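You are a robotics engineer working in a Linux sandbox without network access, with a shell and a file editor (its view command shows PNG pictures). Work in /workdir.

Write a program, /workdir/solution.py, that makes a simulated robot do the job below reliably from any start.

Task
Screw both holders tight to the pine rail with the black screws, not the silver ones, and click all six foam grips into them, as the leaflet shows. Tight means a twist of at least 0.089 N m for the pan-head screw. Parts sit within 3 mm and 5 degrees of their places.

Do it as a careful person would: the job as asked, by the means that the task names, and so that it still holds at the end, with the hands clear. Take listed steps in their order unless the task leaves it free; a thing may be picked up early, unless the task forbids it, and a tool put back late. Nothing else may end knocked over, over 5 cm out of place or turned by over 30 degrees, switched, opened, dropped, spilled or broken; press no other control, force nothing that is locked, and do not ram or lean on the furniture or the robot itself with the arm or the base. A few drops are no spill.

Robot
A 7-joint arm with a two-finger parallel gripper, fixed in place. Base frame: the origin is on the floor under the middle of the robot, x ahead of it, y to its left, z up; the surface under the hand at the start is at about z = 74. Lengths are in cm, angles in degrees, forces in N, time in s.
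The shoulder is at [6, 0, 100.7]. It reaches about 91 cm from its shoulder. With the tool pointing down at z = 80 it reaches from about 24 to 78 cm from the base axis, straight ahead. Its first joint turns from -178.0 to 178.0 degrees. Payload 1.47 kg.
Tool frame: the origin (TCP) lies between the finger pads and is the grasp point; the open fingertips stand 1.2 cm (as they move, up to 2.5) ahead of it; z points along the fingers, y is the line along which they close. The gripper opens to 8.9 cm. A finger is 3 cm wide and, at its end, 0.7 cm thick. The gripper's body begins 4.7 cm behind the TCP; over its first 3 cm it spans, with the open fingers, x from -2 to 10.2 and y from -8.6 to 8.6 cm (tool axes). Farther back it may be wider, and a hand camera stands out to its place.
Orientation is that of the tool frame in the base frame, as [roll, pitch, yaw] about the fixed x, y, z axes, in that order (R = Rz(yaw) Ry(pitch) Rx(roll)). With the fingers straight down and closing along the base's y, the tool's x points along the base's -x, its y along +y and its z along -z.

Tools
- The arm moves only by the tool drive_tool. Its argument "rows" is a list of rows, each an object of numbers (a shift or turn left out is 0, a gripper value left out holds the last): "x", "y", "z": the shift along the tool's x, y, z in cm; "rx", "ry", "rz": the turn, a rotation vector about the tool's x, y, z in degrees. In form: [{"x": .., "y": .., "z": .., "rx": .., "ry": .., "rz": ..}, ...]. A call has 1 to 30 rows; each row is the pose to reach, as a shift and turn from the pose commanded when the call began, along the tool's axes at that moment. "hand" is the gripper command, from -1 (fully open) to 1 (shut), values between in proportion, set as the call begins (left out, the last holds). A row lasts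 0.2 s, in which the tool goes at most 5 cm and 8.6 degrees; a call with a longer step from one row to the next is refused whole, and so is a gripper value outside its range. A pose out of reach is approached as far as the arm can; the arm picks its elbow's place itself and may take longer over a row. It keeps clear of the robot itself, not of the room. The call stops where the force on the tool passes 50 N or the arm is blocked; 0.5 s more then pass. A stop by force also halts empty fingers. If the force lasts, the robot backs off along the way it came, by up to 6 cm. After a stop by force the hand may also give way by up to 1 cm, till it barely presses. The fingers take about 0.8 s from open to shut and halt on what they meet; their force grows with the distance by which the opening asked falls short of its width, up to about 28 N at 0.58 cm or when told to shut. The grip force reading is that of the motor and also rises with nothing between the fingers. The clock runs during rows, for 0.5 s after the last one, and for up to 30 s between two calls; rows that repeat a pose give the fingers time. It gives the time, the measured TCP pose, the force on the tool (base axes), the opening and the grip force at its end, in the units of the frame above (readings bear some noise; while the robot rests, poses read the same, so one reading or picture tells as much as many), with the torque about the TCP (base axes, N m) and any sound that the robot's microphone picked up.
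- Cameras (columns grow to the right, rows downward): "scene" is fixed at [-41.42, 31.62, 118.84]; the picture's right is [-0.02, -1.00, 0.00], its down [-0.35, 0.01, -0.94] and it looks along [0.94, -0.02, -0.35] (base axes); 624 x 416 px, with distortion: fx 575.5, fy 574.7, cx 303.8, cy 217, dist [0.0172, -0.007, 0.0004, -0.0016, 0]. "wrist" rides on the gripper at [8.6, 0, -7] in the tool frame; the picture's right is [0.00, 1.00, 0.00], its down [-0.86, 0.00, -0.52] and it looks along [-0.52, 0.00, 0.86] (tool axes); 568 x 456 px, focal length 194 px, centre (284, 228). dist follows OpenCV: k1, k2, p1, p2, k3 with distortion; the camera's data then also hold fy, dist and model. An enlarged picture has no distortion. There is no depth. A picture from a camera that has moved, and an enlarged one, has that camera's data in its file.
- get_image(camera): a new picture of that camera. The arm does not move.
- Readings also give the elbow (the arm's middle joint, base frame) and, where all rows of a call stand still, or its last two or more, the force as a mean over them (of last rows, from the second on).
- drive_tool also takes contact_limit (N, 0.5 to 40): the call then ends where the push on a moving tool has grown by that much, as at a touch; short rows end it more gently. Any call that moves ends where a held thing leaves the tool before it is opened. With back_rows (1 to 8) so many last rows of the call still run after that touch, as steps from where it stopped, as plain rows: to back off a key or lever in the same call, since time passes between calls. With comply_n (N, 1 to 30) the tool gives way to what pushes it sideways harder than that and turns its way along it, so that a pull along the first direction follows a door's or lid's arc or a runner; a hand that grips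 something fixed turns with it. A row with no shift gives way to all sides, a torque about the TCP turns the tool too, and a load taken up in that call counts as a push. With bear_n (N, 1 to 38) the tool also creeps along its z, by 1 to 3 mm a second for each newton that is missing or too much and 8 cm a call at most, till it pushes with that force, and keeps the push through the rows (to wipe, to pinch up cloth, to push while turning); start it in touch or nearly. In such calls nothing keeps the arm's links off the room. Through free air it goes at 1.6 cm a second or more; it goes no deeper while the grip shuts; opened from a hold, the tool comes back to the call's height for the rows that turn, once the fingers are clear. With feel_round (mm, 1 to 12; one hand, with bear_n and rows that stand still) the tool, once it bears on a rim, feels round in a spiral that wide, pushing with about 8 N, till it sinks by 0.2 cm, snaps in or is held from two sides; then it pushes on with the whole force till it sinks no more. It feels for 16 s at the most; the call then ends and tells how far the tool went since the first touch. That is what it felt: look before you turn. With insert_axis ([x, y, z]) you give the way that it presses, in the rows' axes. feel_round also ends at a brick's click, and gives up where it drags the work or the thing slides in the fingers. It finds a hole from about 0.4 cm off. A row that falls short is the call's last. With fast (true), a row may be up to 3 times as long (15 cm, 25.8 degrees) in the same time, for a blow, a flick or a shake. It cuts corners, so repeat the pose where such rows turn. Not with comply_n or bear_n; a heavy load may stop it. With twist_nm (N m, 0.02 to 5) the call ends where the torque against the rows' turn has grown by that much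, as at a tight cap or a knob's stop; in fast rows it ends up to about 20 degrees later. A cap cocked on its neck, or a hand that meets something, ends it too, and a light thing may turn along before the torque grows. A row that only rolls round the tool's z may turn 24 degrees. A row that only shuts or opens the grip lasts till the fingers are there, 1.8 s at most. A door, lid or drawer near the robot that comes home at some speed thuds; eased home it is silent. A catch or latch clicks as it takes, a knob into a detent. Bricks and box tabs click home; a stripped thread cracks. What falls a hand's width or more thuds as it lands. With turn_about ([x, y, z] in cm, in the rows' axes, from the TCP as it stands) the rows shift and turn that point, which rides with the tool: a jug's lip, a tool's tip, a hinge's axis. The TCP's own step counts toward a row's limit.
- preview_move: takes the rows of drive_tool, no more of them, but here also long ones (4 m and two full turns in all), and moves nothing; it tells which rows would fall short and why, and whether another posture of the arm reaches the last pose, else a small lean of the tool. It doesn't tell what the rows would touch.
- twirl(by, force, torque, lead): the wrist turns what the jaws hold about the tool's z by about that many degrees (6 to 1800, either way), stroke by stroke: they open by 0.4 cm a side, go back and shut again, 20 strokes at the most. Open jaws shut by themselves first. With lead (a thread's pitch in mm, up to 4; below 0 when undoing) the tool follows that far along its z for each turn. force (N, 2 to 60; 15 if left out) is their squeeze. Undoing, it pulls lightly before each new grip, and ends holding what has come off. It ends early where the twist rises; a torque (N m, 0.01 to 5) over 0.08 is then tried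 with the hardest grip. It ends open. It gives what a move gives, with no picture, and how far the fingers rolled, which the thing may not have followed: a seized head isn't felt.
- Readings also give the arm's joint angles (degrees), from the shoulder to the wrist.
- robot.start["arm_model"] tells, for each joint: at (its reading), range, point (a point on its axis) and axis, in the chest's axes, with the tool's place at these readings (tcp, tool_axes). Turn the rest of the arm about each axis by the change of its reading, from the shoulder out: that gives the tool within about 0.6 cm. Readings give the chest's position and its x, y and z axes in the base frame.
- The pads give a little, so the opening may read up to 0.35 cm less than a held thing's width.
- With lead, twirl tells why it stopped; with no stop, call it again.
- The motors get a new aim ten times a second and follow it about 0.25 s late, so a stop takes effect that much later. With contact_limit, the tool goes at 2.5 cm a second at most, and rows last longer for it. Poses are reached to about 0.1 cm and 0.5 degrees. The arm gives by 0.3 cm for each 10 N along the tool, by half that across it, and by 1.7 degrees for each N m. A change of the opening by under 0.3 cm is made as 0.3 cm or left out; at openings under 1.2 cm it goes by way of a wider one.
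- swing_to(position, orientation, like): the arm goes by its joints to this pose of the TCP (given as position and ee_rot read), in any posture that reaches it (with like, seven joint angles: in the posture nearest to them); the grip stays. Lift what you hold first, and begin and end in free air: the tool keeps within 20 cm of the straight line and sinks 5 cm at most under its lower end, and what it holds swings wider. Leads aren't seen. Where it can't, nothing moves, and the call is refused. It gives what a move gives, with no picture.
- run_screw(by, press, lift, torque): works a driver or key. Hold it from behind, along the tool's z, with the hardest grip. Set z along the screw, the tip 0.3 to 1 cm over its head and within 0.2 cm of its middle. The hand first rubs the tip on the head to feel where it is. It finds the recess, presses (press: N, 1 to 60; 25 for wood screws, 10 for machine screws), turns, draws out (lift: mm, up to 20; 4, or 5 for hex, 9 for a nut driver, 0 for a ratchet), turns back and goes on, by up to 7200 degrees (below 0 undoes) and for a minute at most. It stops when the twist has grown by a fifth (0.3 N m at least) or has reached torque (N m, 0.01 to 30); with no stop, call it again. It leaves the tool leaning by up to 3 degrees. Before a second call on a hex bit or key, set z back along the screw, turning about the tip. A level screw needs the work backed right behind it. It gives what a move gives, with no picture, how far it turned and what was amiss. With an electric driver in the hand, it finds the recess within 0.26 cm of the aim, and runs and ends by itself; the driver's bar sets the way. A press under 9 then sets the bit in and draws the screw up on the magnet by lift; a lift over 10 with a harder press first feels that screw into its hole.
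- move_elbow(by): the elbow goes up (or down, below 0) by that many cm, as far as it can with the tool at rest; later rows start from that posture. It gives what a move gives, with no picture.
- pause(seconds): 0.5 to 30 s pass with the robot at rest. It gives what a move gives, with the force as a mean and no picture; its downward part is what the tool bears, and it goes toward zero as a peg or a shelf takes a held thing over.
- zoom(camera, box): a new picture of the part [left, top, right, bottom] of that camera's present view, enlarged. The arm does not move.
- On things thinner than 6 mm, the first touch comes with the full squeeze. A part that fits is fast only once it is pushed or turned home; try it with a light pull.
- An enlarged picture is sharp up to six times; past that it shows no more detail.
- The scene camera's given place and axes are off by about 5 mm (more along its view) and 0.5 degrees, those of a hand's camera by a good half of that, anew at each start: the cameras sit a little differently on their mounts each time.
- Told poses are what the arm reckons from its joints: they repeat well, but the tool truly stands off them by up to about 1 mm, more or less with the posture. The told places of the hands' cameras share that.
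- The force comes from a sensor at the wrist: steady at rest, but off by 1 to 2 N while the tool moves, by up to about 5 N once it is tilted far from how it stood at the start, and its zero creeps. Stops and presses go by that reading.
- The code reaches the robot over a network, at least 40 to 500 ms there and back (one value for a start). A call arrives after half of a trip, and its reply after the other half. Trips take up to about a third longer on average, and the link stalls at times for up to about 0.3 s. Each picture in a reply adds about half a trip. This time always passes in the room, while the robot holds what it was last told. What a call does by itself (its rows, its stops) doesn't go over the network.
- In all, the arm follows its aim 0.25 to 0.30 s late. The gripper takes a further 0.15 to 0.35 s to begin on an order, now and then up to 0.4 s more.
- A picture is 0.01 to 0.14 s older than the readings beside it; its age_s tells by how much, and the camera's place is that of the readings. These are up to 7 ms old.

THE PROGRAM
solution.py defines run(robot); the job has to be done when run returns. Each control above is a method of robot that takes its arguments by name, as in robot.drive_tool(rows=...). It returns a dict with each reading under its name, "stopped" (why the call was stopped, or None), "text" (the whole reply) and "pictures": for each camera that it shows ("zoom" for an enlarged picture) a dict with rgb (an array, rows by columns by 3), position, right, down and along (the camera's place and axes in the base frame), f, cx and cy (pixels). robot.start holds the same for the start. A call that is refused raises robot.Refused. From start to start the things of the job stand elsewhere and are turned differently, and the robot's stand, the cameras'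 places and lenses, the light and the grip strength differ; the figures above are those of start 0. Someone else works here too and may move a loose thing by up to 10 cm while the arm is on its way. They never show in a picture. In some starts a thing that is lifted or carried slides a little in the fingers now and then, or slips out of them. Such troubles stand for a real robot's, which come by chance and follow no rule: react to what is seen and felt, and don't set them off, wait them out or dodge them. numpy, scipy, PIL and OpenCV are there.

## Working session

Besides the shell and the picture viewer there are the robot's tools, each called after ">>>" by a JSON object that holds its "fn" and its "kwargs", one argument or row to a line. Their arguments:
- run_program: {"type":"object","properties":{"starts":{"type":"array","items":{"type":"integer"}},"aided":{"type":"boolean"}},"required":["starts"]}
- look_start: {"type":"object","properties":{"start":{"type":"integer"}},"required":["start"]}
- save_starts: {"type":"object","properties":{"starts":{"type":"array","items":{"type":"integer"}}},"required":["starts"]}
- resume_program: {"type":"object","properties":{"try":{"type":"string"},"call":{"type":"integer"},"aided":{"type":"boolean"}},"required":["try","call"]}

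Start 0 reads:
time_s: 0.0
position: [41.17, 30.99, 109.78]
ee_rot: [179.9, 0.0, 180.0]
force: [0.0, 0.0, 0.0]
wrist_torque: [0.0, 0.0, 0.0]
gripper_width: 8.87
finger_force: 0.0
joint angles: [40.7, -1.6, 0.6, 97.3, 0.1, 84.3, -138.6]
elbow: [9.29, 2.92, 130.11]
chest position: [-0.01, -0.0, 100.7]
chest axes: [[1.0, 0.0, 0.0], [0.0, 1.0, 0.0], [0.0, 0.0, 1.0]]
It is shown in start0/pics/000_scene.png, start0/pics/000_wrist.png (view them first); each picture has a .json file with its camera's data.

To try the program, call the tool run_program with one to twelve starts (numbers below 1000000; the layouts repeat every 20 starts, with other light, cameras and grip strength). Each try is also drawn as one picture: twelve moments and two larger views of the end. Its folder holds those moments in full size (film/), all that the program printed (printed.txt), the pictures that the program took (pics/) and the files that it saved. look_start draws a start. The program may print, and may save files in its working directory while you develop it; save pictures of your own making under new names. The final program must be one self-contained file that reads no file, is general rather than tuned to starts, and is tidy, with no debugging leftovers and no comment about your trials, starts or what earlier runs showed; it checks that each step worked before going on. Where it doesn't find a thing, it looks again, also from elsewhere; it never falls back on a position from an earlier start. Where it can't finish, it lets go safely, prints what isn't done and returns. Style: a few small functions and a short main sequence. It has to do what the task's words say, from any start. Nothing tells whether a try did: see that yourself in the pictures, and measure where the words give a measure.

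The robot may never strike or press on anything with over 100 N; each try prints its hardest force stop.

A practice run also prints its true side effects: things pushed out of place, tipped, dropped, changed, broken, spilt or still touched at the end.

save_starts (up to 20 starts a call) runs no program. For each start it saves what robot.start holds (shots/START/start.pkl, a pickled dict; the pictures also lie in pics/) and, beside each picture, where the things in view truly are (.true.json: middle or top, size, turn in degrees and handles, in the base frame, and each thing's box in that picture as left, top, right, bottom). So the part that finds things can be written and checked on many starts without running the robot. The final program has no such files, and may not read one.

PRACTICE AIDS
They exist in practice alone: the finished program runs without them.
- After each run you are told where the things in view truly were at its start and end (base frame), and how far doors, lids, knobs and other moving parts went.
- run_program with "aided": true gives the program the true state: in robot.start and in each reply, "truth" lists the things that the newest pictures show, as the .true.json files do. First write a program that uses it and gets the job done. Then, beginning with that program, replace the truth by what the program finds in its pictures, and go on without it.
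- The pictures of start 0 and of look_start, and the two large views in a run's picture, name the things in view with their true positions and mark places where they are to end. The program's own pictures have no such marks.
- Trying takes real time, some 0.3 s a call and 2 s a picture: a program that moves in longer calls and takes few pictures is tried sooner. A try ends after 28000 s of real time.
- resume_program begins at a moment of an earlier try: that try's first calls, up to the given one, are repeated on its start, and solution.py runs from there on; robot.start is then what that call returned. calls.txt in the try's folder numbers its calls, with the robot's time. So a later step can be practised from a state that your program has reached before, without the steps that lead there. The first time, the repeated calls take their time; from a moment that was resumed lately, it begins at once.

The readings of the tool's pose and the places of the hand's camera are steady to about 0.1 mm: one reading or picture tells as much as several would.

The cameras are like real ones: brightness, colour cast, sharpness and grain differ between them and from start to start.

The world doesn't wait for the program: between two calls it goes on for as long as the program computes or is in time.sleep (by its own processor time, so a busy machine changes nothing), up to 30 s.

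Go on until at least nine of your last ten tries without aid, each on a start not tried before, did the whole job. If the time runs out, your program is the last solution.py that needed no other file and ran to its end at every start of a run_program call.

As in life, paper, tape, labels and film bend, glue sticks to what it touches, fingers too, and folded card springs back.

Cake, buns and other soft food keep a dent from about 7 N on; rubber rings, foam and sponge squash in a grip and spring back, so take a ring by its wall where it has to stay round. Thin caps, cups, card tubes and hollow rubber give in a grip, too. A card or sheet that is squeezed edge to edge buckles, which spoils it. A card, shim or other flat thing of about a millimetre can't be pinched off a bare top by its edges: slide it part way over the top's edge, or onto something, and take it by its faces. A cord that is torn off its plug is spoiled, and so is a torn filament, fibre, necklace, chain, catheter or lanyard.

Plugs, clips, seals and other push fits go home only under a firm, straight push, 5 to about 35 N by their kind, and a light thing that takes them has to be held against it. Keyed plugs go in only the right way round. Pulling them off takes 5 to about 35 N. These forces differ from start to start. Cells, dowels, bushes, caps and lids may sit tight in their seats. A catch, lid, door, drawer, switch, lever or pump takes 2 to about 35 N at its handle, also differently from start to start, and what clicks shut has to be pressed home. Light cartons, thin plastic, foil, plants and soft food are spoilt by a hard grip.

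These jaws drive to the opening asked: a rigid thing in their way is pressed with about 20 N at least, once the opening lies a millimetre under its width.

```bash
cd /workdir; ls -laR . | head -50; cat start0/pics/*.json; nproc; python3 -c "import cv2, numpy, scipy; print(cv2.__version__, numpy.__version__, scipy.__version__)"
```

```text
.:
total 16
drwxr-xr-x  4 agent agent 4096 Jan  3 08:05 .
drwxr-xr-x 22 root  root  4096 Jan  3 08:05 ..
drwxr-xr-x  2 agent agent 4096 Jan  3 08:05 pics
drwxr-xr-x  3 agent agent 4096 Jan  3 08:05 start0

./pics:
total 8
drwxr-xr-x 2 agent agent 4096 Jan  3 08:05 .
drwxr-xr-x 4 agent agent 4096 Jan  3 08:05 ..

./start0:
total 12
drwxr-xr-x 3 agent agent 4096 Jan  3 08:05 .
drwxr-xr-x 4 agent agent 4096 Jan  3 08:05 ..
drwxr-xr-x 2 agent agent 4096 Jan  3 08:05 pics

./start0/pics:
total 764
drwxr-xr-x 2 agent agent   4096 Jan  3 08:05 .
drwxr-xr-x 3 agent agent   4096 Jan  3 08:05 ..
-rw-r--r-- 1 agent agent    276 Jan  1  1970 000_scene.json
-rw-r--r-- 1 agent agent 423683 Jan  1  1970 000_scene.png
-rw-r--r-- 1 agent agent    189 Jan  1  1970 000_wrist.json
-rw-r--r-- 1 agent agent 335886 Jan  1  1970 000_wrist.png
{"position": [-41.42, 31.62, 118.84], "right": [-0.0177, -0.9998, 0.0], "down": [-0.3453, 0.0061, -0.9385], "along": [0.9383, -0.0166, -0.3453], "f": 575.5, "cx": 303.8, "cy": 217.0, "fy": 574.7, "dist": [0.0172, -0.007, 0.0004, -0.0016, 0], "model": "radial", "age_s": 0.049}{"position": [32.5, 31.02, 116.79], "right": [0.0017, 1.0, 0.0021], "down": [0.857, -0.0026, 0.5153], "along": [0.5153, 0.0009, -0.857], "f": 193.6, "cx": 284.0, "cy": 228.0, "age_s": 0.04}2
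4.12.0 2.3.5 1.16.1
```

View /workdir/start0/pics/000_scene.png

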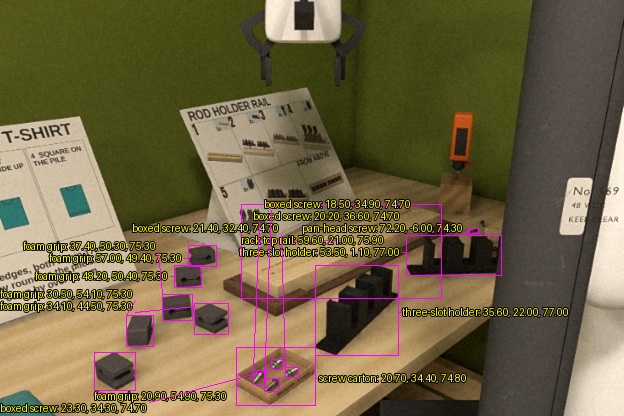

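View /workdir/start0/pics/000_wrist.png

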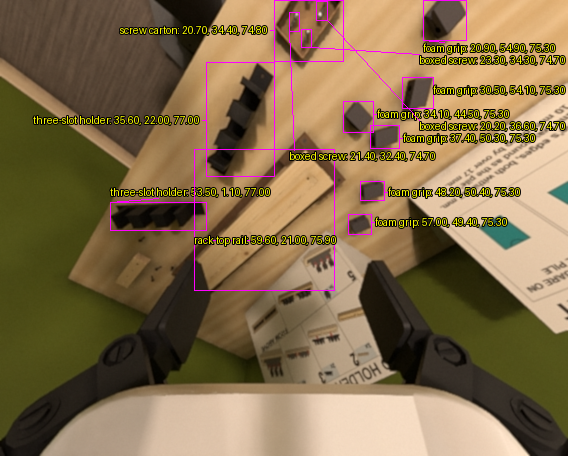

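>>> {"fn": "save_starts", "kwargs": {
  "starts": [0,1,2,3,4,5,6,7,8,9,10,11,12,13,14,15,16,17,18,19]
}}

```text
shots/0: start.pkl, pics/000_scene.true.json, pics/000_wrist.true.json
shots/1: start.pkl, pics/000_scene.true.json, pics/000_wrist.true.json
shots/2: start.pkl, pics/000_scene.true.json, pics/000_wrist.true.json
shots/3: start.pkl, pics/000_scene.true.json, pics/000_wrist.true.json
shots/4: start.pkl, pics/000_scene.true.json, pics/000_wrist.true.json
shots/5: start.pkl, pics/000_scene.true.json, pics/000_wrist.true.json
shots/6: start.pkl, pics/000_scene.true.json, pics/000_wrist.true.json
shots/7: start.pkl, pics/000_scene.true.json, pics/000_wrist.true.json
shots/8: start.pkl, pics/000_scene.true.json, pics/000_wrist.true.json
shots/9: start.pkl, pics/000_scene.true.json, pics/000_wrist.true.json
shots/10: start.pkl, pics/000_scene.true.json, pics/000_wrist.true.json
shots/11: start.pkl, pics/000_scene.true.json, pics/000_wrist.true.json
shots/12: start.pkl, pics/000_scene.true.json, pics/000_wrist.true.json
shots/13: start.pkl, pics/000_scene.true.json, pics/000_wrist.true.json
shots/14: start.pkl, pics/000_scene.true.json, pics/000_wrist.true.json
shots/15: start.pkl, pics/000_scene.true.json, pics/000_wrist.true.json
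shots/16: start.pkl, pics/000_scene.true.json, pics/000_wrist.true.json
shots/17: start.pkl, pics/000_scene.true.json, pics/000_wrist.true.json
shots/18: start.pkl, pics/000_scene.true.json, pics/000_wrist.true.json
shots/19: start.pkl, pics/000_scene.true.json, pics/000_wrist.true.json
```

```bash
cd /workdir; ls shots/0/pics; cat shots/0/pics/000_scene.true.json; echo; cat shots/0/pics/000_wrist.true.json; echo; python3 -c "
import pickle
d=pickle.load(open('shots/0/start.pkl','rb'))
for k,v in d.items():
    if k=='pictures':
        for c,p in v.items(): print(c,{a:(b if a!='rgb' else b.shape) for a,b in p.items()})
    else: print(k,repr(v))
"
```

```text
000_scene.json
000_scene.png
000_scene.true.json
000_wrist.json
000_wrist.png
000_wrist.true.json
{"time_s": 0.0, "things": [{"name": "three-slot holder", "centre": [35.6, 22.0, 77.0], "size": [20.8, 3.4, 6.0], "yaw": -33.0, "tilt": 0, "foot_top_z": [74.0, 80.0], "box": [315, 265, 398, 355]}, {"name": "three-slot holder", "centre": [53.5, 1.1, 77.0], "size": [20.8, 3.4, 6.0], "yaw": -88.0, "tilt": 0, "foot_top_z": [74.0, 80.0], "box": [406, 235, 501, 275]}, {"name": "foam grip", "centre": [34.1, 44.5, 75.3], "size": [2.6, 2.8, 4.2], "yaw": 52.0, "tilt": 90, "foot_top_z": [74.0, 76.6], "box": [194, 303, 228, 334]}, {"name": "foam grip", "centre": [30.5, 54.1, 75.3], "size": [2.6, 2.8, 4.2], "yaw": -176.0, "tilt": 90, "foot_top_z": [74.0, 76.6], "box": [126, 315, 153, 346]}, {"name": "foam grip", "centre": [20.9, 54.9, 75.3], "size": [2.6, 2.8, 4.2], "yaw": 51.0, "tilt": 90, "foot_top_z": [74.0, 76.6], "box": [94, 352, 135, 390]}, {"name": "foam grip", "centre": [57.0, 49.4, 75.3], "size": [2.6, 2.8, 4.2], "yaw": -62.0, "tilt": 90, "foot_top_z": [74.0, 76.6], "box": [188, 245, 216, 266]}, {"name": "foam grip", "centre":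 [48.2, 50.4, 75.3], "size": [2.6, 2.8, 4.2], "yaw": 104.0, "tilt": 90, "foot_top_z": [74.0, 76.6], "box": [174, 265, 201, 287]}, {"name": "foam grip", "centre": [37.4, 50.3, 75.3], "size": [2.6, 2.8, 4.2], "yaw": 106.0, "tilt": 90, "foot_top_z": [74.0, 76.6], "box": [162, 294, 192, 320]}, {"name": "pan-head screw", "centre": [72.2, -6.0, 74.3], "size": [0.9, 0.9, 2.0], "yaw": 178.0, "tilt": 81, "foot_top_z": [73.6, 75.0], "box": [469, 228, 478, 233]}, {"name": "boxed screw", "centre": [23.3, 34.3, 74.7], "size": [0.9, 0.9, 2.0], "yaw": -147.0, "tilt": 81, "foot_top_z": [74.0, 75.4], "box": [271, 359, 282, 369]}, {"name": "rack top rail", "centre": [59.6, 21.0, 75.9], "size": [48.0, 8.9, 3.8], "yaw": -45.0, "tilt": 0, "foot_top_z": [74.0, 77.8], "box": [241, 204, 441, 298]}, {"name": "boxed screw", "centre": [21.4, 32.4, 74.7], "size": [0.9, 0.9, 2.0], "yaw": 85.0, "tilt": 81, "foot_top_z": [74.0, 75.4], "box": [285, 367, 298, 377]}, {"name": "screw carton", "centre": [20.7, 34.4, 74.8], "size": [8.5, 6.0, 1.6], "yaw": -41.0, "tilt": 0, "foot_top_z": [74.0, 75.6], "box": [236, 347, 315, 405]}, {"name": "boxed screw", "centre": [20.2, 36.6, 74.7], "size": [0.9, 0.9, 2.0], "yaw": -88.0, "tilt": 81, "foot_top_z": [74.0, 75.4], "box": [253, 370, 265, 384]}, {"name": "boxed screw", "centre": [18.5, 34.9, 74.7], "size": [0.9, 0.9, 2.0], "yaw": -102.0, "tilt": 81, "foot_top_z": [74.0, 75.4], "box": [264, 378, 279, 391]}]}
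{"time_s": 0.0, "things": [{"name": "three-slot holder", "centre": [35.6, 22.0, 77.0], "size": [20.8, 3.4, 6.0], "yaw": -33.0, "tilt": 0, "foot_top_z": [74.0, 80.0], "box": [206, 62, 274, 176]}, {"name": "three-slot holder", "centre": [53.5, 1.1, 77.0], "size": [20.8, 3.4, 6.0], "yaw": -88.0, "tilt": 0, "foot_top_z": [74.0, 80.0], "box": [110, 202, 206, 230]}, {"name": "foam grip", "centre": [34.1, 44.5, 75.3], "size": [2.6, 2.8, 4.2], "yaw": 52.0, "tilt": 90, "foot_top_z": [74.0, 76.6], "box": [343, 101, 373, 132]}, {"name": "foam grip", "centre": [30.5, 54.1, 75.3], "size": [2.6, 2.8, 4.2], "yaw": -176.0, "tilt": 90, "foot_top_z": [74.0, 76.6], "box": [402, 77, 433, 108]}, {"name": "foam grip", "centre": [20.9, 54.9, 75.3], "size": [2.6, 2.8, 4.2], "yaw": 51.0, "tilt": 90, "foot_top_z": [74.0, 76.6], "box": [423, 0, 466, 40]}, {"name": "foam grip", "centre": [57.0, 49.4, 75.3], "size": [2.6, 2.8, 4.2], "yaw": -62.0, "tilt": 90, "foot_top_z": [74.0, 76.6], "box": [348, 214, 371, 234]}, {"name": "foam grip", "centre": [48.2, 50.4, 75.3], "size": [2.6, 2.8, 4.2], "yaw": 104.0, "tilt": 90, "foot_top_z": [74.0, 76.6], "box": [360, 181, 384, 200]}, {"name": "foam grip", "centre": [37.4, 50.3, 75.3], "size": [2.6, 2.8, 4.2], "yaw": 106.0, "tilt": 90, "foot_top_z": [74.0, 76.6], "box": [370, 125, 399, 148]}, {"name": "pan-head screw", "centre": [72.2, -6.0, 74.3], "size": [0.9, 0.9, 2.0], "yaw": 178.0, "tilt": 81, "foot_top_z": [73.6, 75.0]}, {"name": "boxed screw", "centre": [23.3, 34.3, 74.7], "size": [0.9, 0.9, 2.0], "yaw": -147.0, "tilt": 81, "foot_top_z": [74.0, 75.4], "box": [301, 29, 311, 47]}, {"name": "rack top rail", "centre": [59.6, 21.0, 75.9], "size": [48.0, 8.9, 3.8], "yaw": -45.0, "tilt": 0, "foot_top_z": [74.0, 77.8], "box": [194, 149, 334, 290]}, {"name": "boxed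 screw", "centre": [21.4, 32.4, 74.7], "size": [0.9, 0.9, 2.0], "yaw": 85.0, "tilt": 81, "foot_top_z": [74.0, 75.4], "box": [289, 12, 299, 31]}, {"name": "screw carton", "centre": [20.7, 34.4, 74.8], "size": [8.5, 6.0, 1.6], "yaw": -41.0, "tilt": 0, "foot_top_z": [74.0, 75.6], "box": [274, 0, 343, 61]}, {"name": "boxed screw", "centre": [20.2, 36.6, 74.7], "size": [0.9, 0.9, 2.0], "yaw": -88.0, "tilt": 81, "foot_top_z": [74.0, 75.4], "box": [316, 1, 327, 20]}, {"name": "boxed screw", "centre": [18.5, 34.9, 74.7], "size": [0.9, 0.9, 2.0], "yaw": -102.0, "tilt": 81, "foot_top_z": [74.0, 75.4]}]}
stopped None
text 'time_s: 0.0\nposition: [41.17, 30.99, 109.78]\nee_rot: [179.9, 0.0, 180.0]\nforce: [0.0, 0.0, 0.0]\nwrist_torque: [0.0, 0.0, 0.0]\ngripper_width: 8.87\nfinger_force: 0.0\njoint angles: [40.7, -1.6, 0.6, 97.3, 0.1, 84.3, -138.6]\nelbow: [9.29, 2.92, 130.11]\nchest position: [-0.01, -0.0, 100.7]\nchest axes: [[1.0, 0.0, 0.0], [0.0, 1.0, 0.0], [0.0, 0.0, 1.0]]'
time_s 0.0
position [41.17, 30.99, 109.78]
ee_rot [179.9, 0.0, 180.0]
force [0.0, 0.0, 0.0]
wrist_torque [0.0, 0.0, 0.0]
gripper_width 8.87
finger_force 0.0
joint angles [40.7, -1.6, 0.6, 97.3, 0.1, 84.3, -138.6]
elbow [9.29, 2.92, 130.11]
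chest position [-0.01, -0.0, 100.7]
chest axes [[1.0, 0.0, 0.0], [0.0, 1.0, 0.0], [0.0, 0.0, 1.0]]
scene {'position': array([-41.42,  31.62, 118.84]), 'right': array([-0.0177, -0.9998,  0.    ]), 'down': array([-0.3453,  0.0061, -0.9385]), 'along': array([ 0.9383, -0.0166, -0.3453]), 'f': 575.5, 'cx': 303.8, 'cy': 217.0, 'fy': 574.7, 'dist': array([ 0.0172, -0.007 ,  0.0004, -0.0016,  0.    ]), 'model': 'radial', 'age_s': 0.049, 'rgb': (416, 624, 3)}
wrist {'position': array([ 32.5 ,  31.02, 116.79]), 'right': array([0.0017, 1.    , 0.0021]), 'down': array([ 0.857 , -0.0026,  0.5153]), 'along': array([ 0.5153,  0.0009, -0.857 ]), 'f': 193.6, 'cx': 284.0, 'cy': 228.0, 'age_s': 0.04, 'rgb': (456, 568, 3)}
arm_model {'at': [40.68, -1.65, 0.64, 97.31, 0.1, 84.31, -138.64], 'range': [[-175.0, 175.0], [-116.0, 118.0], [-175.0, 175.0], [-3.0, 181.0], [-175.0, 175.0], [-95.0, 178.0], [-175.0, 175.0]], 'point': [[6.0, 0.0, 0.0], [6.0, 0.0, 0.0], [5.36, -0.55, 29.29], [9.3, 2.92, 29.44], [35.47, 25.93, 33.77], [35.47, 25.93, 33.77], [41.17, 30.96, 24.08]], 'axis': [[0.0, 0.0, 1.0], [-0.6519, 0.7583, 0.0], [-0.0218, -0.0188, 0.9996], [-0.6603, 0.751, -0.0003], [0.7473, 0.6571, -0.0986], [-0.6602, 0.7511, 0.0015], [-0.0005, 0.0015, -1.0]], 'slides': [False, False, False, False, False, False, False], 'tcp': [41.17, 30.98, 9.1], 'tool_axes': [[-1.0, 0.0008, 0.0005], [0.0008, 1.0, 0.0015], [-0.0005, 0.0015, -1.0]]}
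```

```bash
cd /workdir; mkdir -p tmp; python3 -c "
import pickle, numpy as np
from PIL import Image
for c in ['scene','wrist']:
  for g in range(0,20,10):
    ims=[pickle.load(open(f'shots/{i}/start.pkl','rb'))['pictures'][c]['rgb'] for i in range(g,g+10)]
    h,w=ims[0].shape[:2]
    M=np.zeros((h*4,w*3,3),np.uint8)
    for k,im in enumerate(ims):
        M[k//3*h:k//3*h+im.shape[0],k%3*w:k%3*w+im.shape[1]]=im
    Image.fromarray(M).save(f'tmp/m_{c}_{g}.png')
for i in range(20):
    d=pickle.load(open(f'shots/{i}/start.pkl','rb'))
    print(i,d['position'],d['ee_rot'],d['pictures']['scene']['position'],d['pictures']['scene']['along'],d['pictures']['wrist']['f'],d.get('chest position'))
"
```

```text
0 [41.17, 30.99, 109.78] [179.9, 0.0, 180.0] [-41.42  31.62 118.84] [ 0.9383 -0.0166 -0.3453] 193.6 [-0.01, -0.0, 100.7]
1 [12.47, 34.69, 101.71] [-180.0, 0.0, 179.9] [-45.14  62.29 120.53] [ 0.8798 -0.268  -0.3927] 193.6 [0.01, 0.01, 100.71]
2 [37.5, 25.04, 108.1] [180.0, 0.0, 180.0] [-58.95  43.28 112.14] [ 0.9627 -0.0059 -0.2705] 193.6 [-0.01, 0.01, 100.71]
3 [11.33, 34.07, 101.87] [-180.0, 0.0, -180.0] [-51.19  54.47 114.91] [ 0.9344 -0.179  -0.308 ] 193.6 [0.0, 0.0, 100.69]
4 [38.8, 25.21, 106.63] [180.0, -0.1, 179.9] [-55.19  64.99 116.26] [ 0.8998 -0.2704 -0.3424] 193.6 [-0.02, 0.01, 100.71]
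5 [37.09, 38.39, 108.54] [-180.0, 0.0, 180.0] [-54.13  45.74 120.67] [ 0.9444 -0.1069 -0.311 ] 193.6 [-0.01, 0.01, 100.7]
6 [12.31, 49.08, 100.28] [179.8, 0.0, 179.9] [-51.91  33.08 126.34] [ 0.9006  0.0687 -0.4292] 193.6 [0.01, 0.0, 100.69]
7 [25.26, 25.18, 104.78] [180.0, 0.0, 180.0] [-40.74  37.09 119.68] [ 0.9234 -0.0755 -0.3763] 193.6 [0.0, -0.02, 100.73]
8 [27.32, 27.4, 100.98] [-180.0, 0.0, -180.0] [ 36.33  89.39 112.23] [ 0.1017 -0.9413 -0.3218] 193.6 [-0.03, 0.02, 100.72]
9 [0.51, 51.38, 100.22] [-179.9, 0.0, 180.0] [-88.23  67.76 128.74] [ 0.9219 -0.2056 -0.3284] 193.6 [-0.0, 0.01, 100.71]
10 [47.11, 25.14, 100.94] [-179.9, 0.0, 180.0] [-47.7   42.03 129.64] [ 0.8998 -0.054  -0.433 ] 193.6 [0.01, 0.01, 100.71]
11 [27.0, 35.53, 104.3] [-180.0, 0.0, -180.0] [-39.7   43.48 122.36] [ 0.9079 -0.21   -0.3628] 193.6 [0.01, -0.02, 100.7]
12 [44.6, 29.37, 104.46] [-180.0, 0.0, -180.0] [-51.43  51.93 128.92] [ 0.8972 -0.1258 -0.4234] 193.6 [-0.01, -0.01, 100.71]
13 [28.0, 33.82, 107.08] [-180.0, 0.1, 179.7] [-46.47  41.87 128.7 ] [ 0.8748 -0.0442 -0.4825] 193.6 [0.01, 0.0, 100.69]
14 [36.18, 37.68, 105.08] [180.0, 0.0, -180.0] [-42.51  42.09 127.35] [ 0.8974 -0.1195 -0.4248] 193.6 [0.0, 0.0, 100.71]
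15 [33.07, 35.09, 104.7] [-180.0, 0.0, 180.0] [-31.83  72.62 108.03] [ 0.8249 -0.5006 -0.2624] 193.6 [0.01, 0.02, 100.7]
16 [47.13, 5.22, 99.07] [-179.9, 0.0, -179.9] [ 20.36  -6.99 181.92] [ 0.2585  0.2531 -0.9323] 193.6 [-0.01, -0.0, 100.71]
17 [14.21, -48.38, 106.0] [180.0, 0.0, -180.0] [ 60.46  51.55 112.07] [-0.2349 -0.9308 -0.2802] 193.6 [-0.01, 0.0, 100.7]
18 [15.75, 36.33, 109.58] [-180.0, 0.0, -180.0] [-31.01  82.3  123.79] [ 0.744  -0.4923 -0.4518] 193.6 [-0.01, 0.01, 100.71]
19 [31.8, 41.56, 103.76] [-180.0, 0.0, -180.0] [-45.66  61.99 114.95] [ 0.8639 -0.4051 -0.2993] 193.6 [0.02, -0.01, 100.69]
```

View /workdir/tmp/m_scene_0.png

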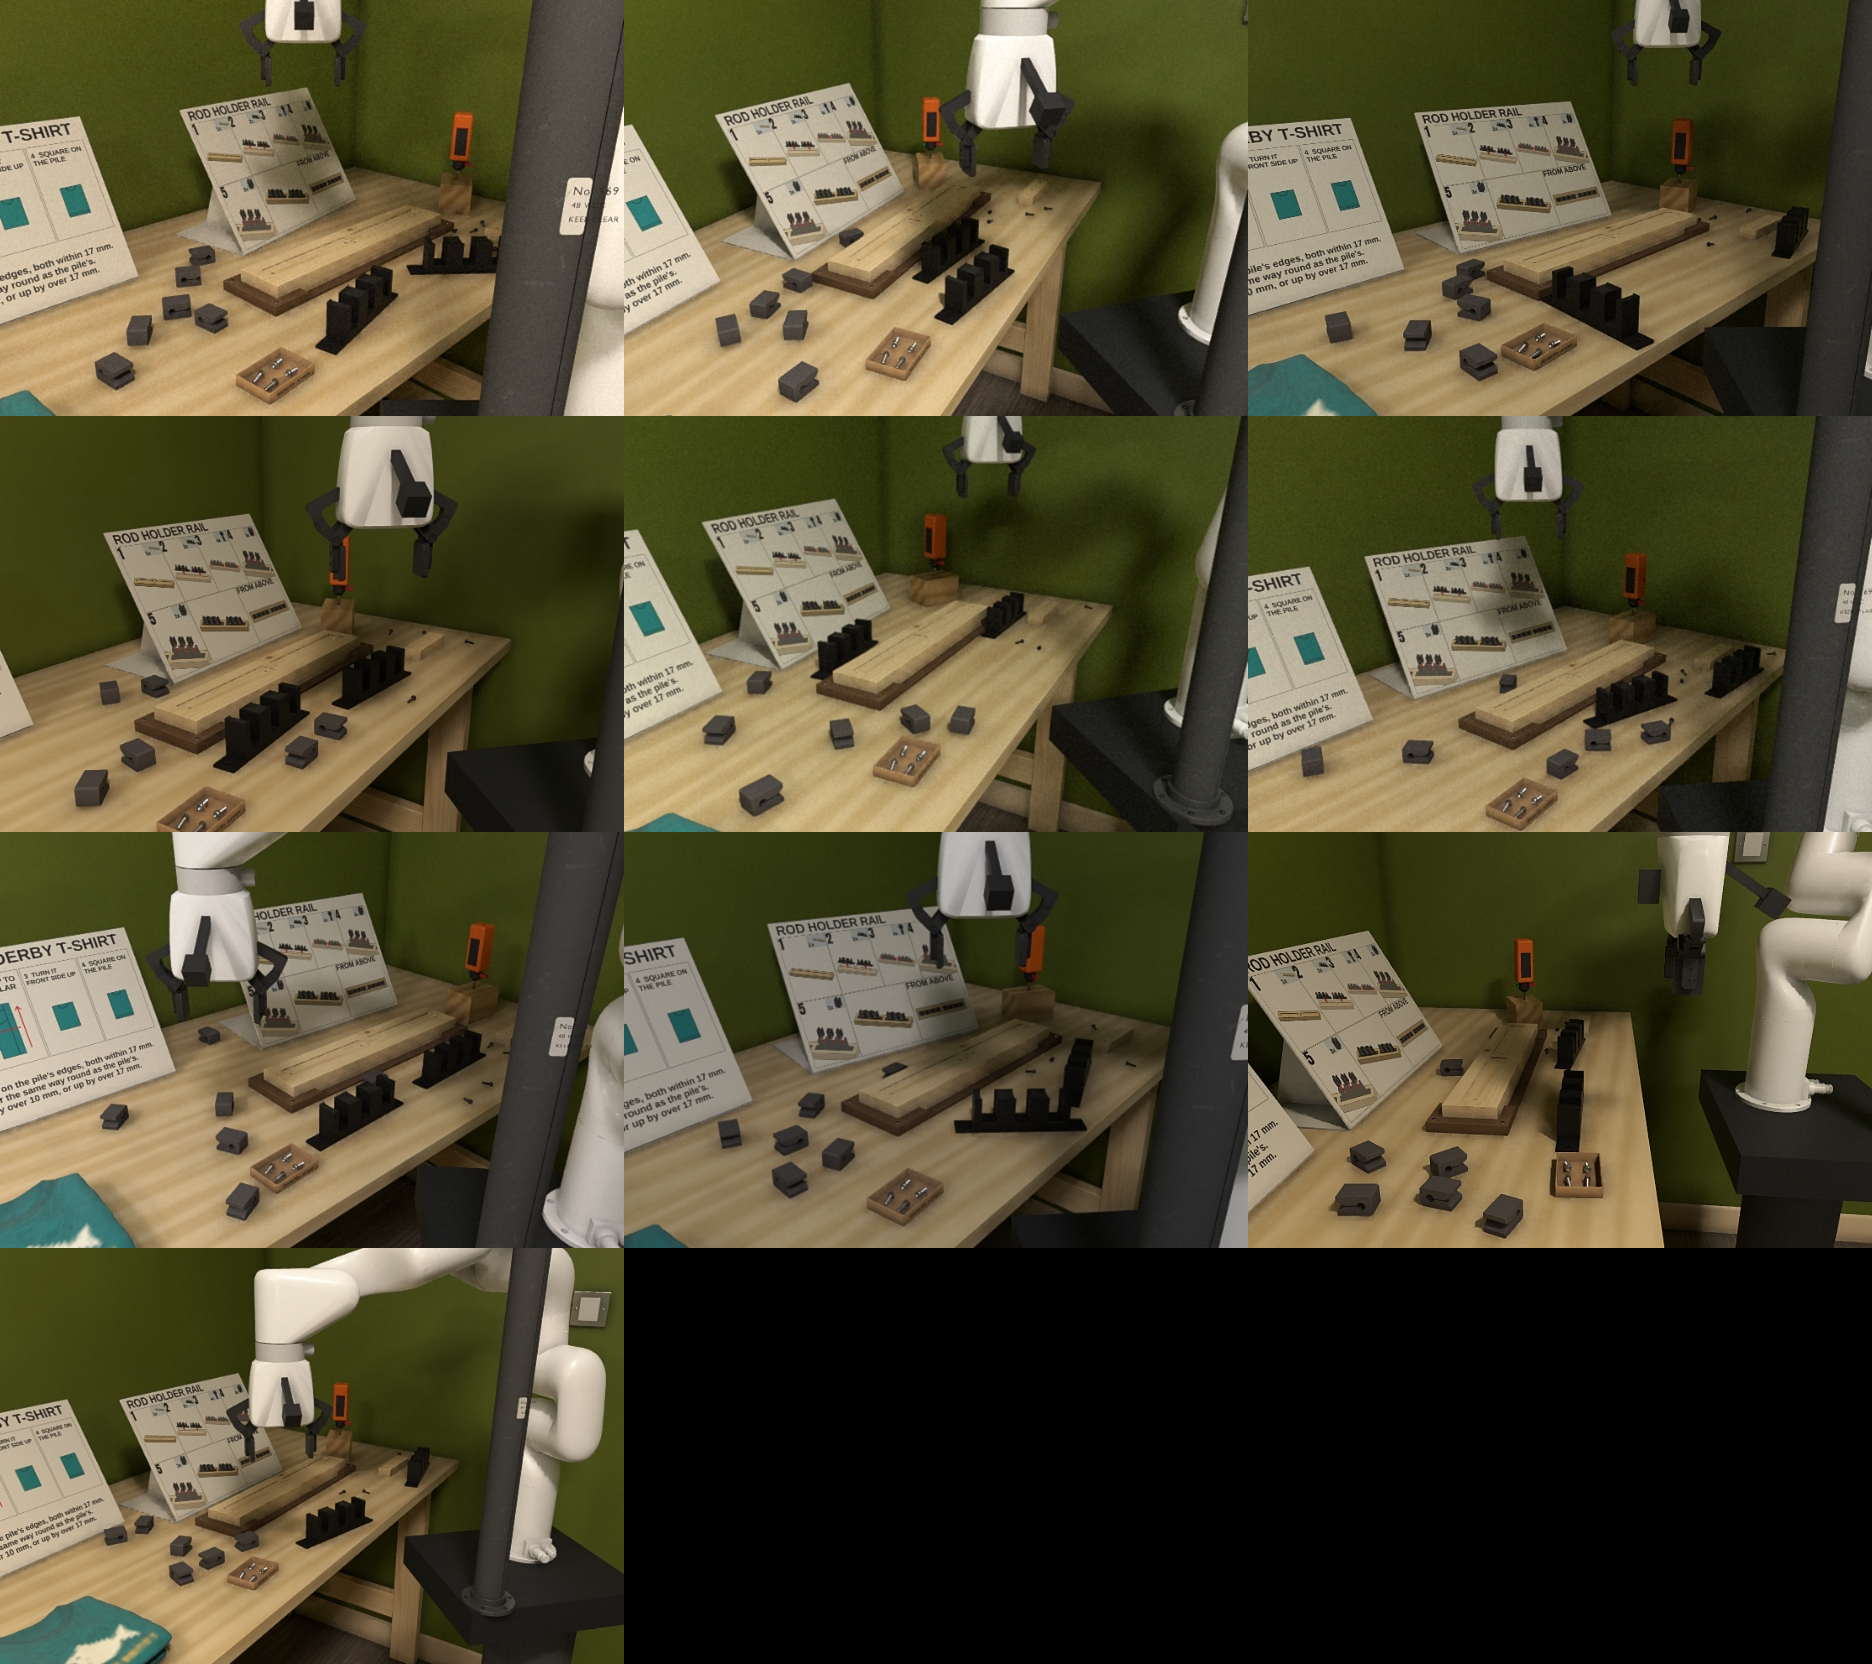

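View /workdir/tmp/m_scene_10.png

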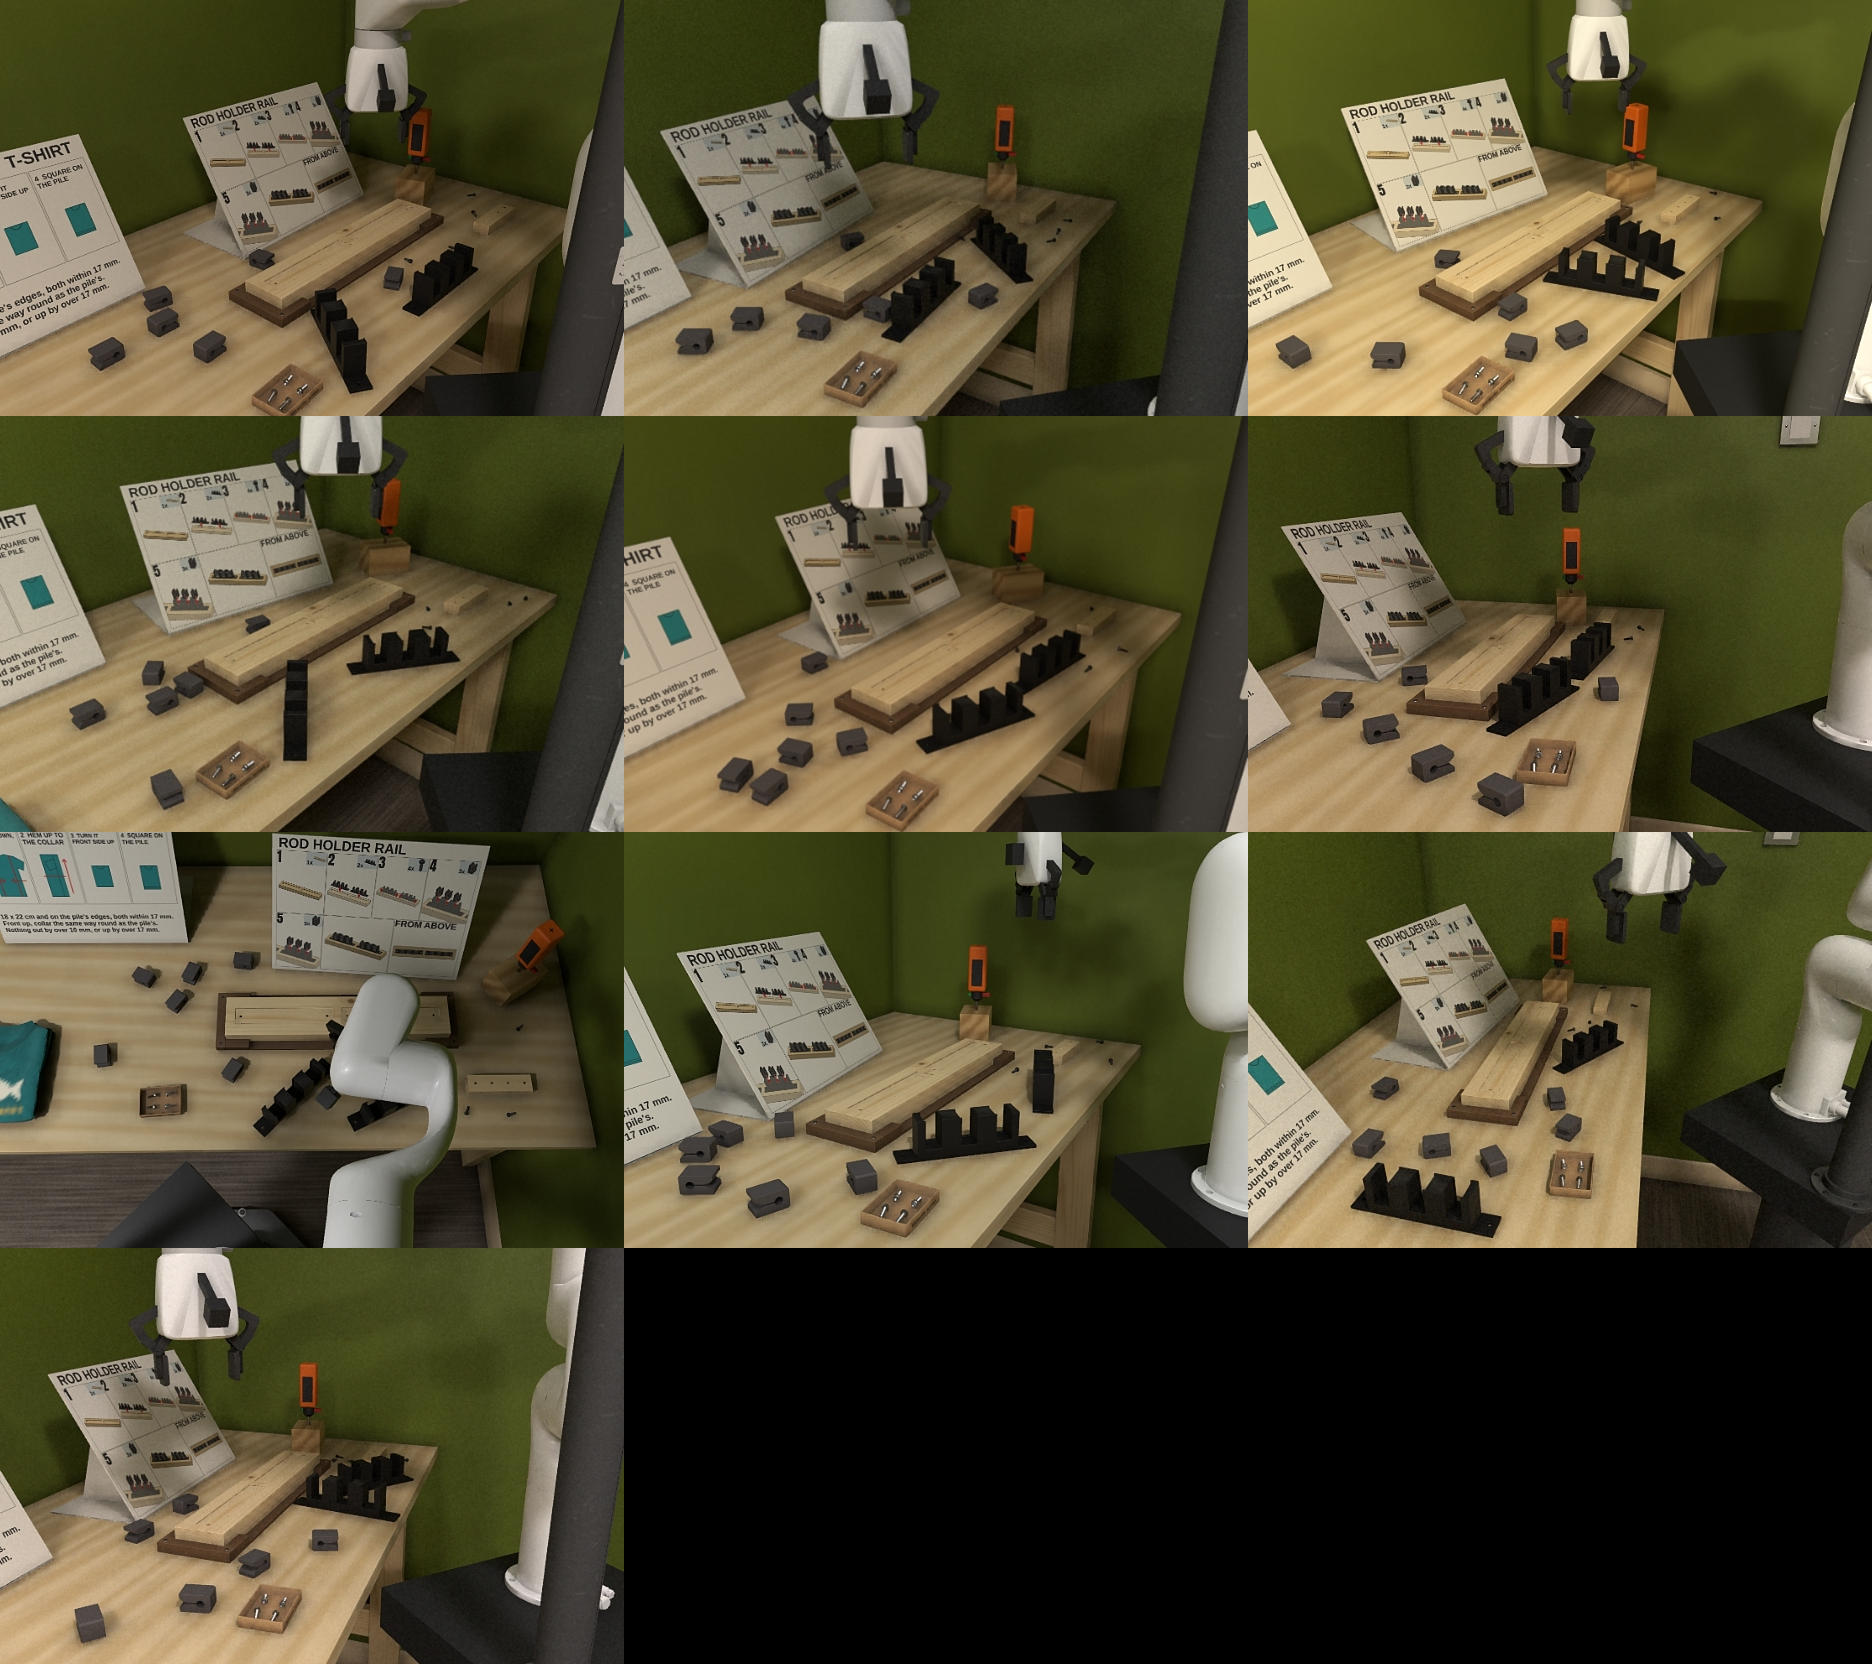

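View /workdir/tmp/m_wrist_0.png

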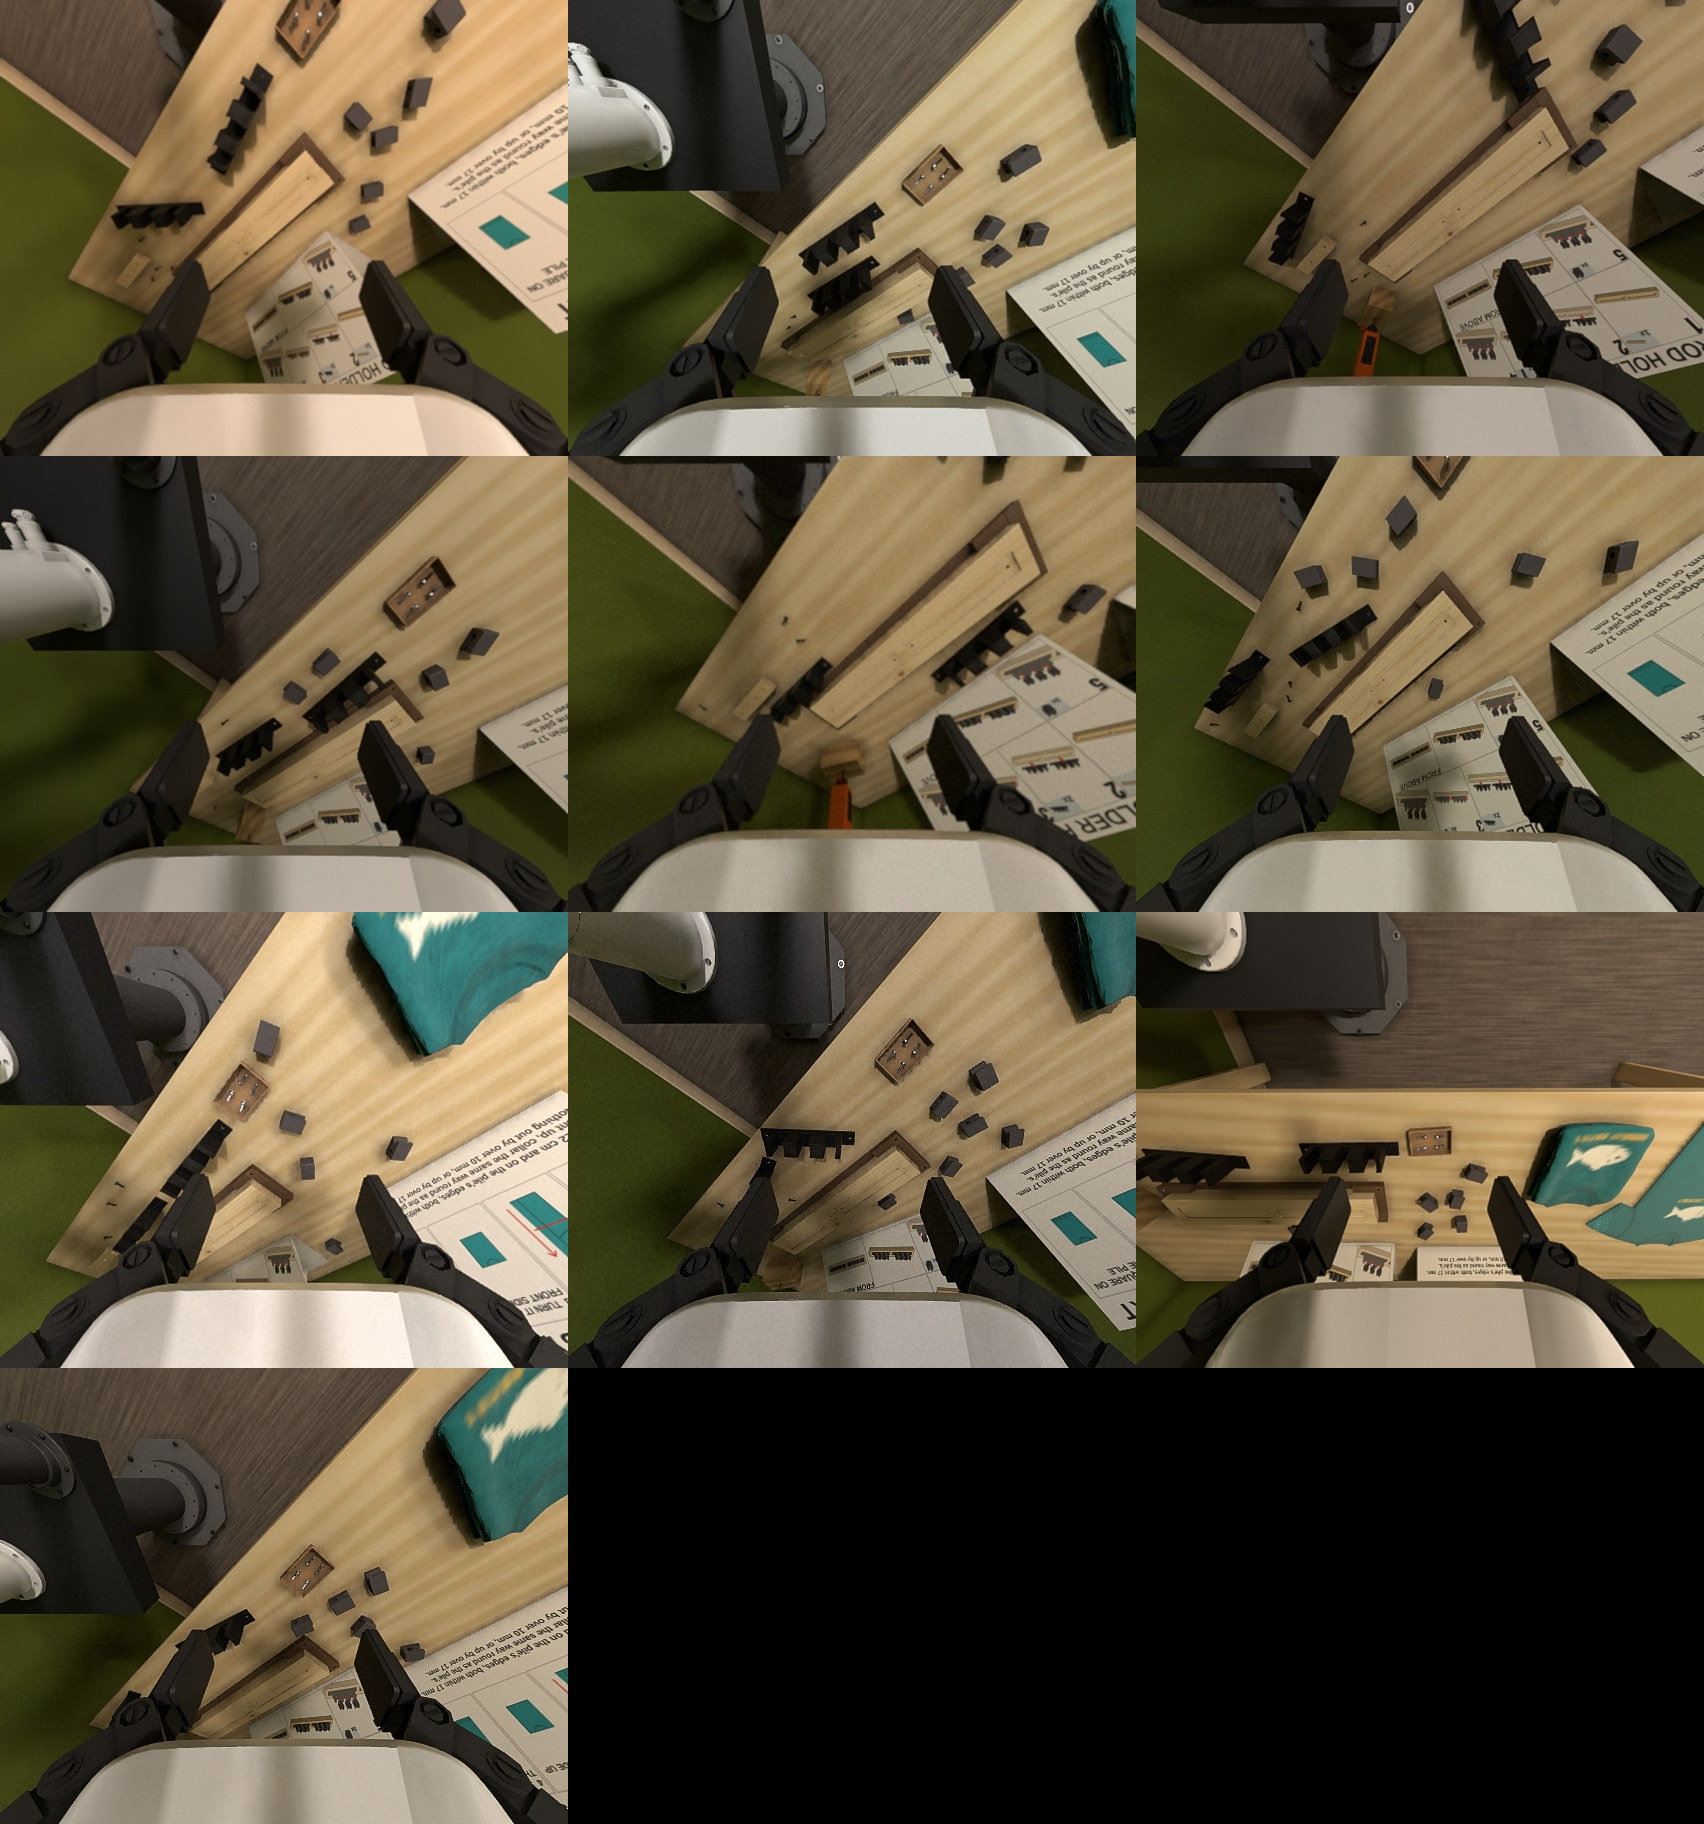

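```bash
cd /workdir; cat > tmp/lay.py <<'E'
import json, numpy as np
names={}
for i in range(20):
    T={}
    for c in ['scene','wrist']:
        for t in json.load(open(f'shots/{i}/pics/000_{c}.true.json'))['things']:
            T[(t['name'],tuple(t.get('centre',t.get('top',[]))))]=t
    rail=[t for t in T.values() if t['name']=='rack top rail'][0]
    for t in T.values(): names.setdefault(t['name'],t)
    c=np.array(rail['centre'][:2]); a=np.radians(rail['yaw'])
    u=np.array([np.cos(a),np.sin(a)]); v=np.array([-u[1],u[0]])
    if v@c<0: u,v=-u,-v
    a=np.degrees(np.arctan2(u[1],u[0]))
    L=lambda p:(round(float((np.array(p[:2])-c)@u)),round(float((np.array(p[:2])-c)@v)))
    s=f"{i} rail {rail['centre']} {rail['yaw']} shoulder {L([6,0])}"
    for n in sorted(set(k[0] for k in T)):
        if n in('rack top rail','boxed screw') : continue
        s+=f"\n    {n}: "+' '.join(f"{L(t['centre'])}"+(f"y{(t.get('yaw',0)-a+180)%360-180:.0f}" if 'screw' not in n and 'foam' not in n or 'driver' in n else '')+(f"t{t['tilt']}" if t.get('tilt') not in (0,90,81) else '') for t in T.values() if t['name']==n)
    print(s)
for n,t in names.items(): print(t)
E
python3 tmp/lay.py
```

```text
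0 rail [59.6, 21.0, 75.9] -45.0 shoulder (-23, -53)
    foam grip: (-35, -1) (-44, 3) (-51, -3) (-22, 18) (-29, 13) (-36, 5)
    pan-head screw: (28, -10)
    screw carton: (-37, -18)
    three-slot holder: (-18, -16)y12 (10, -18)y-43Traceback (most recent call last):
  File "/workdir/tmp/lay.py", line 8, in <module>
    rail=[t for t in T.values() if t['name']=='rack top rail'][0]
         ~~~~~~~~~~~~~~~~~~~~~~~~~~~~~~~~~~~~~~~~~~~~~~~~~~~~~^^^
IndexError: list index out of range
```

>>> {"fn": "look_start", "kwargs": {
  "start": 16
}}

```text
time_s: 0.0
position: [47.13, 5.22, 99.07]
ee_rot: [-179.9, 0.0, -179.9]
force: [0.0, 0.0, 0.0]
wrist_torque: [0.0, 0.0, 0.0]
gripper_width: 8.87
finger_force: 0.0
joint angles: [88.3, -37.4, -66.2, 122.9, -34.9, 77.1, -143.8]
elbow: [10.31, -16.21, 125.31]
chest position: [-0.01, -0.0, 100.71]
chest axes: [[1.0, 0.0, 0.0], [0.0, 1.0, 0.0], [0.0, 0.0, 1.0]]
pictures: runs/002_start16/pics/000_scene.png, runs/002_start16/pics/000_wrist.png
```

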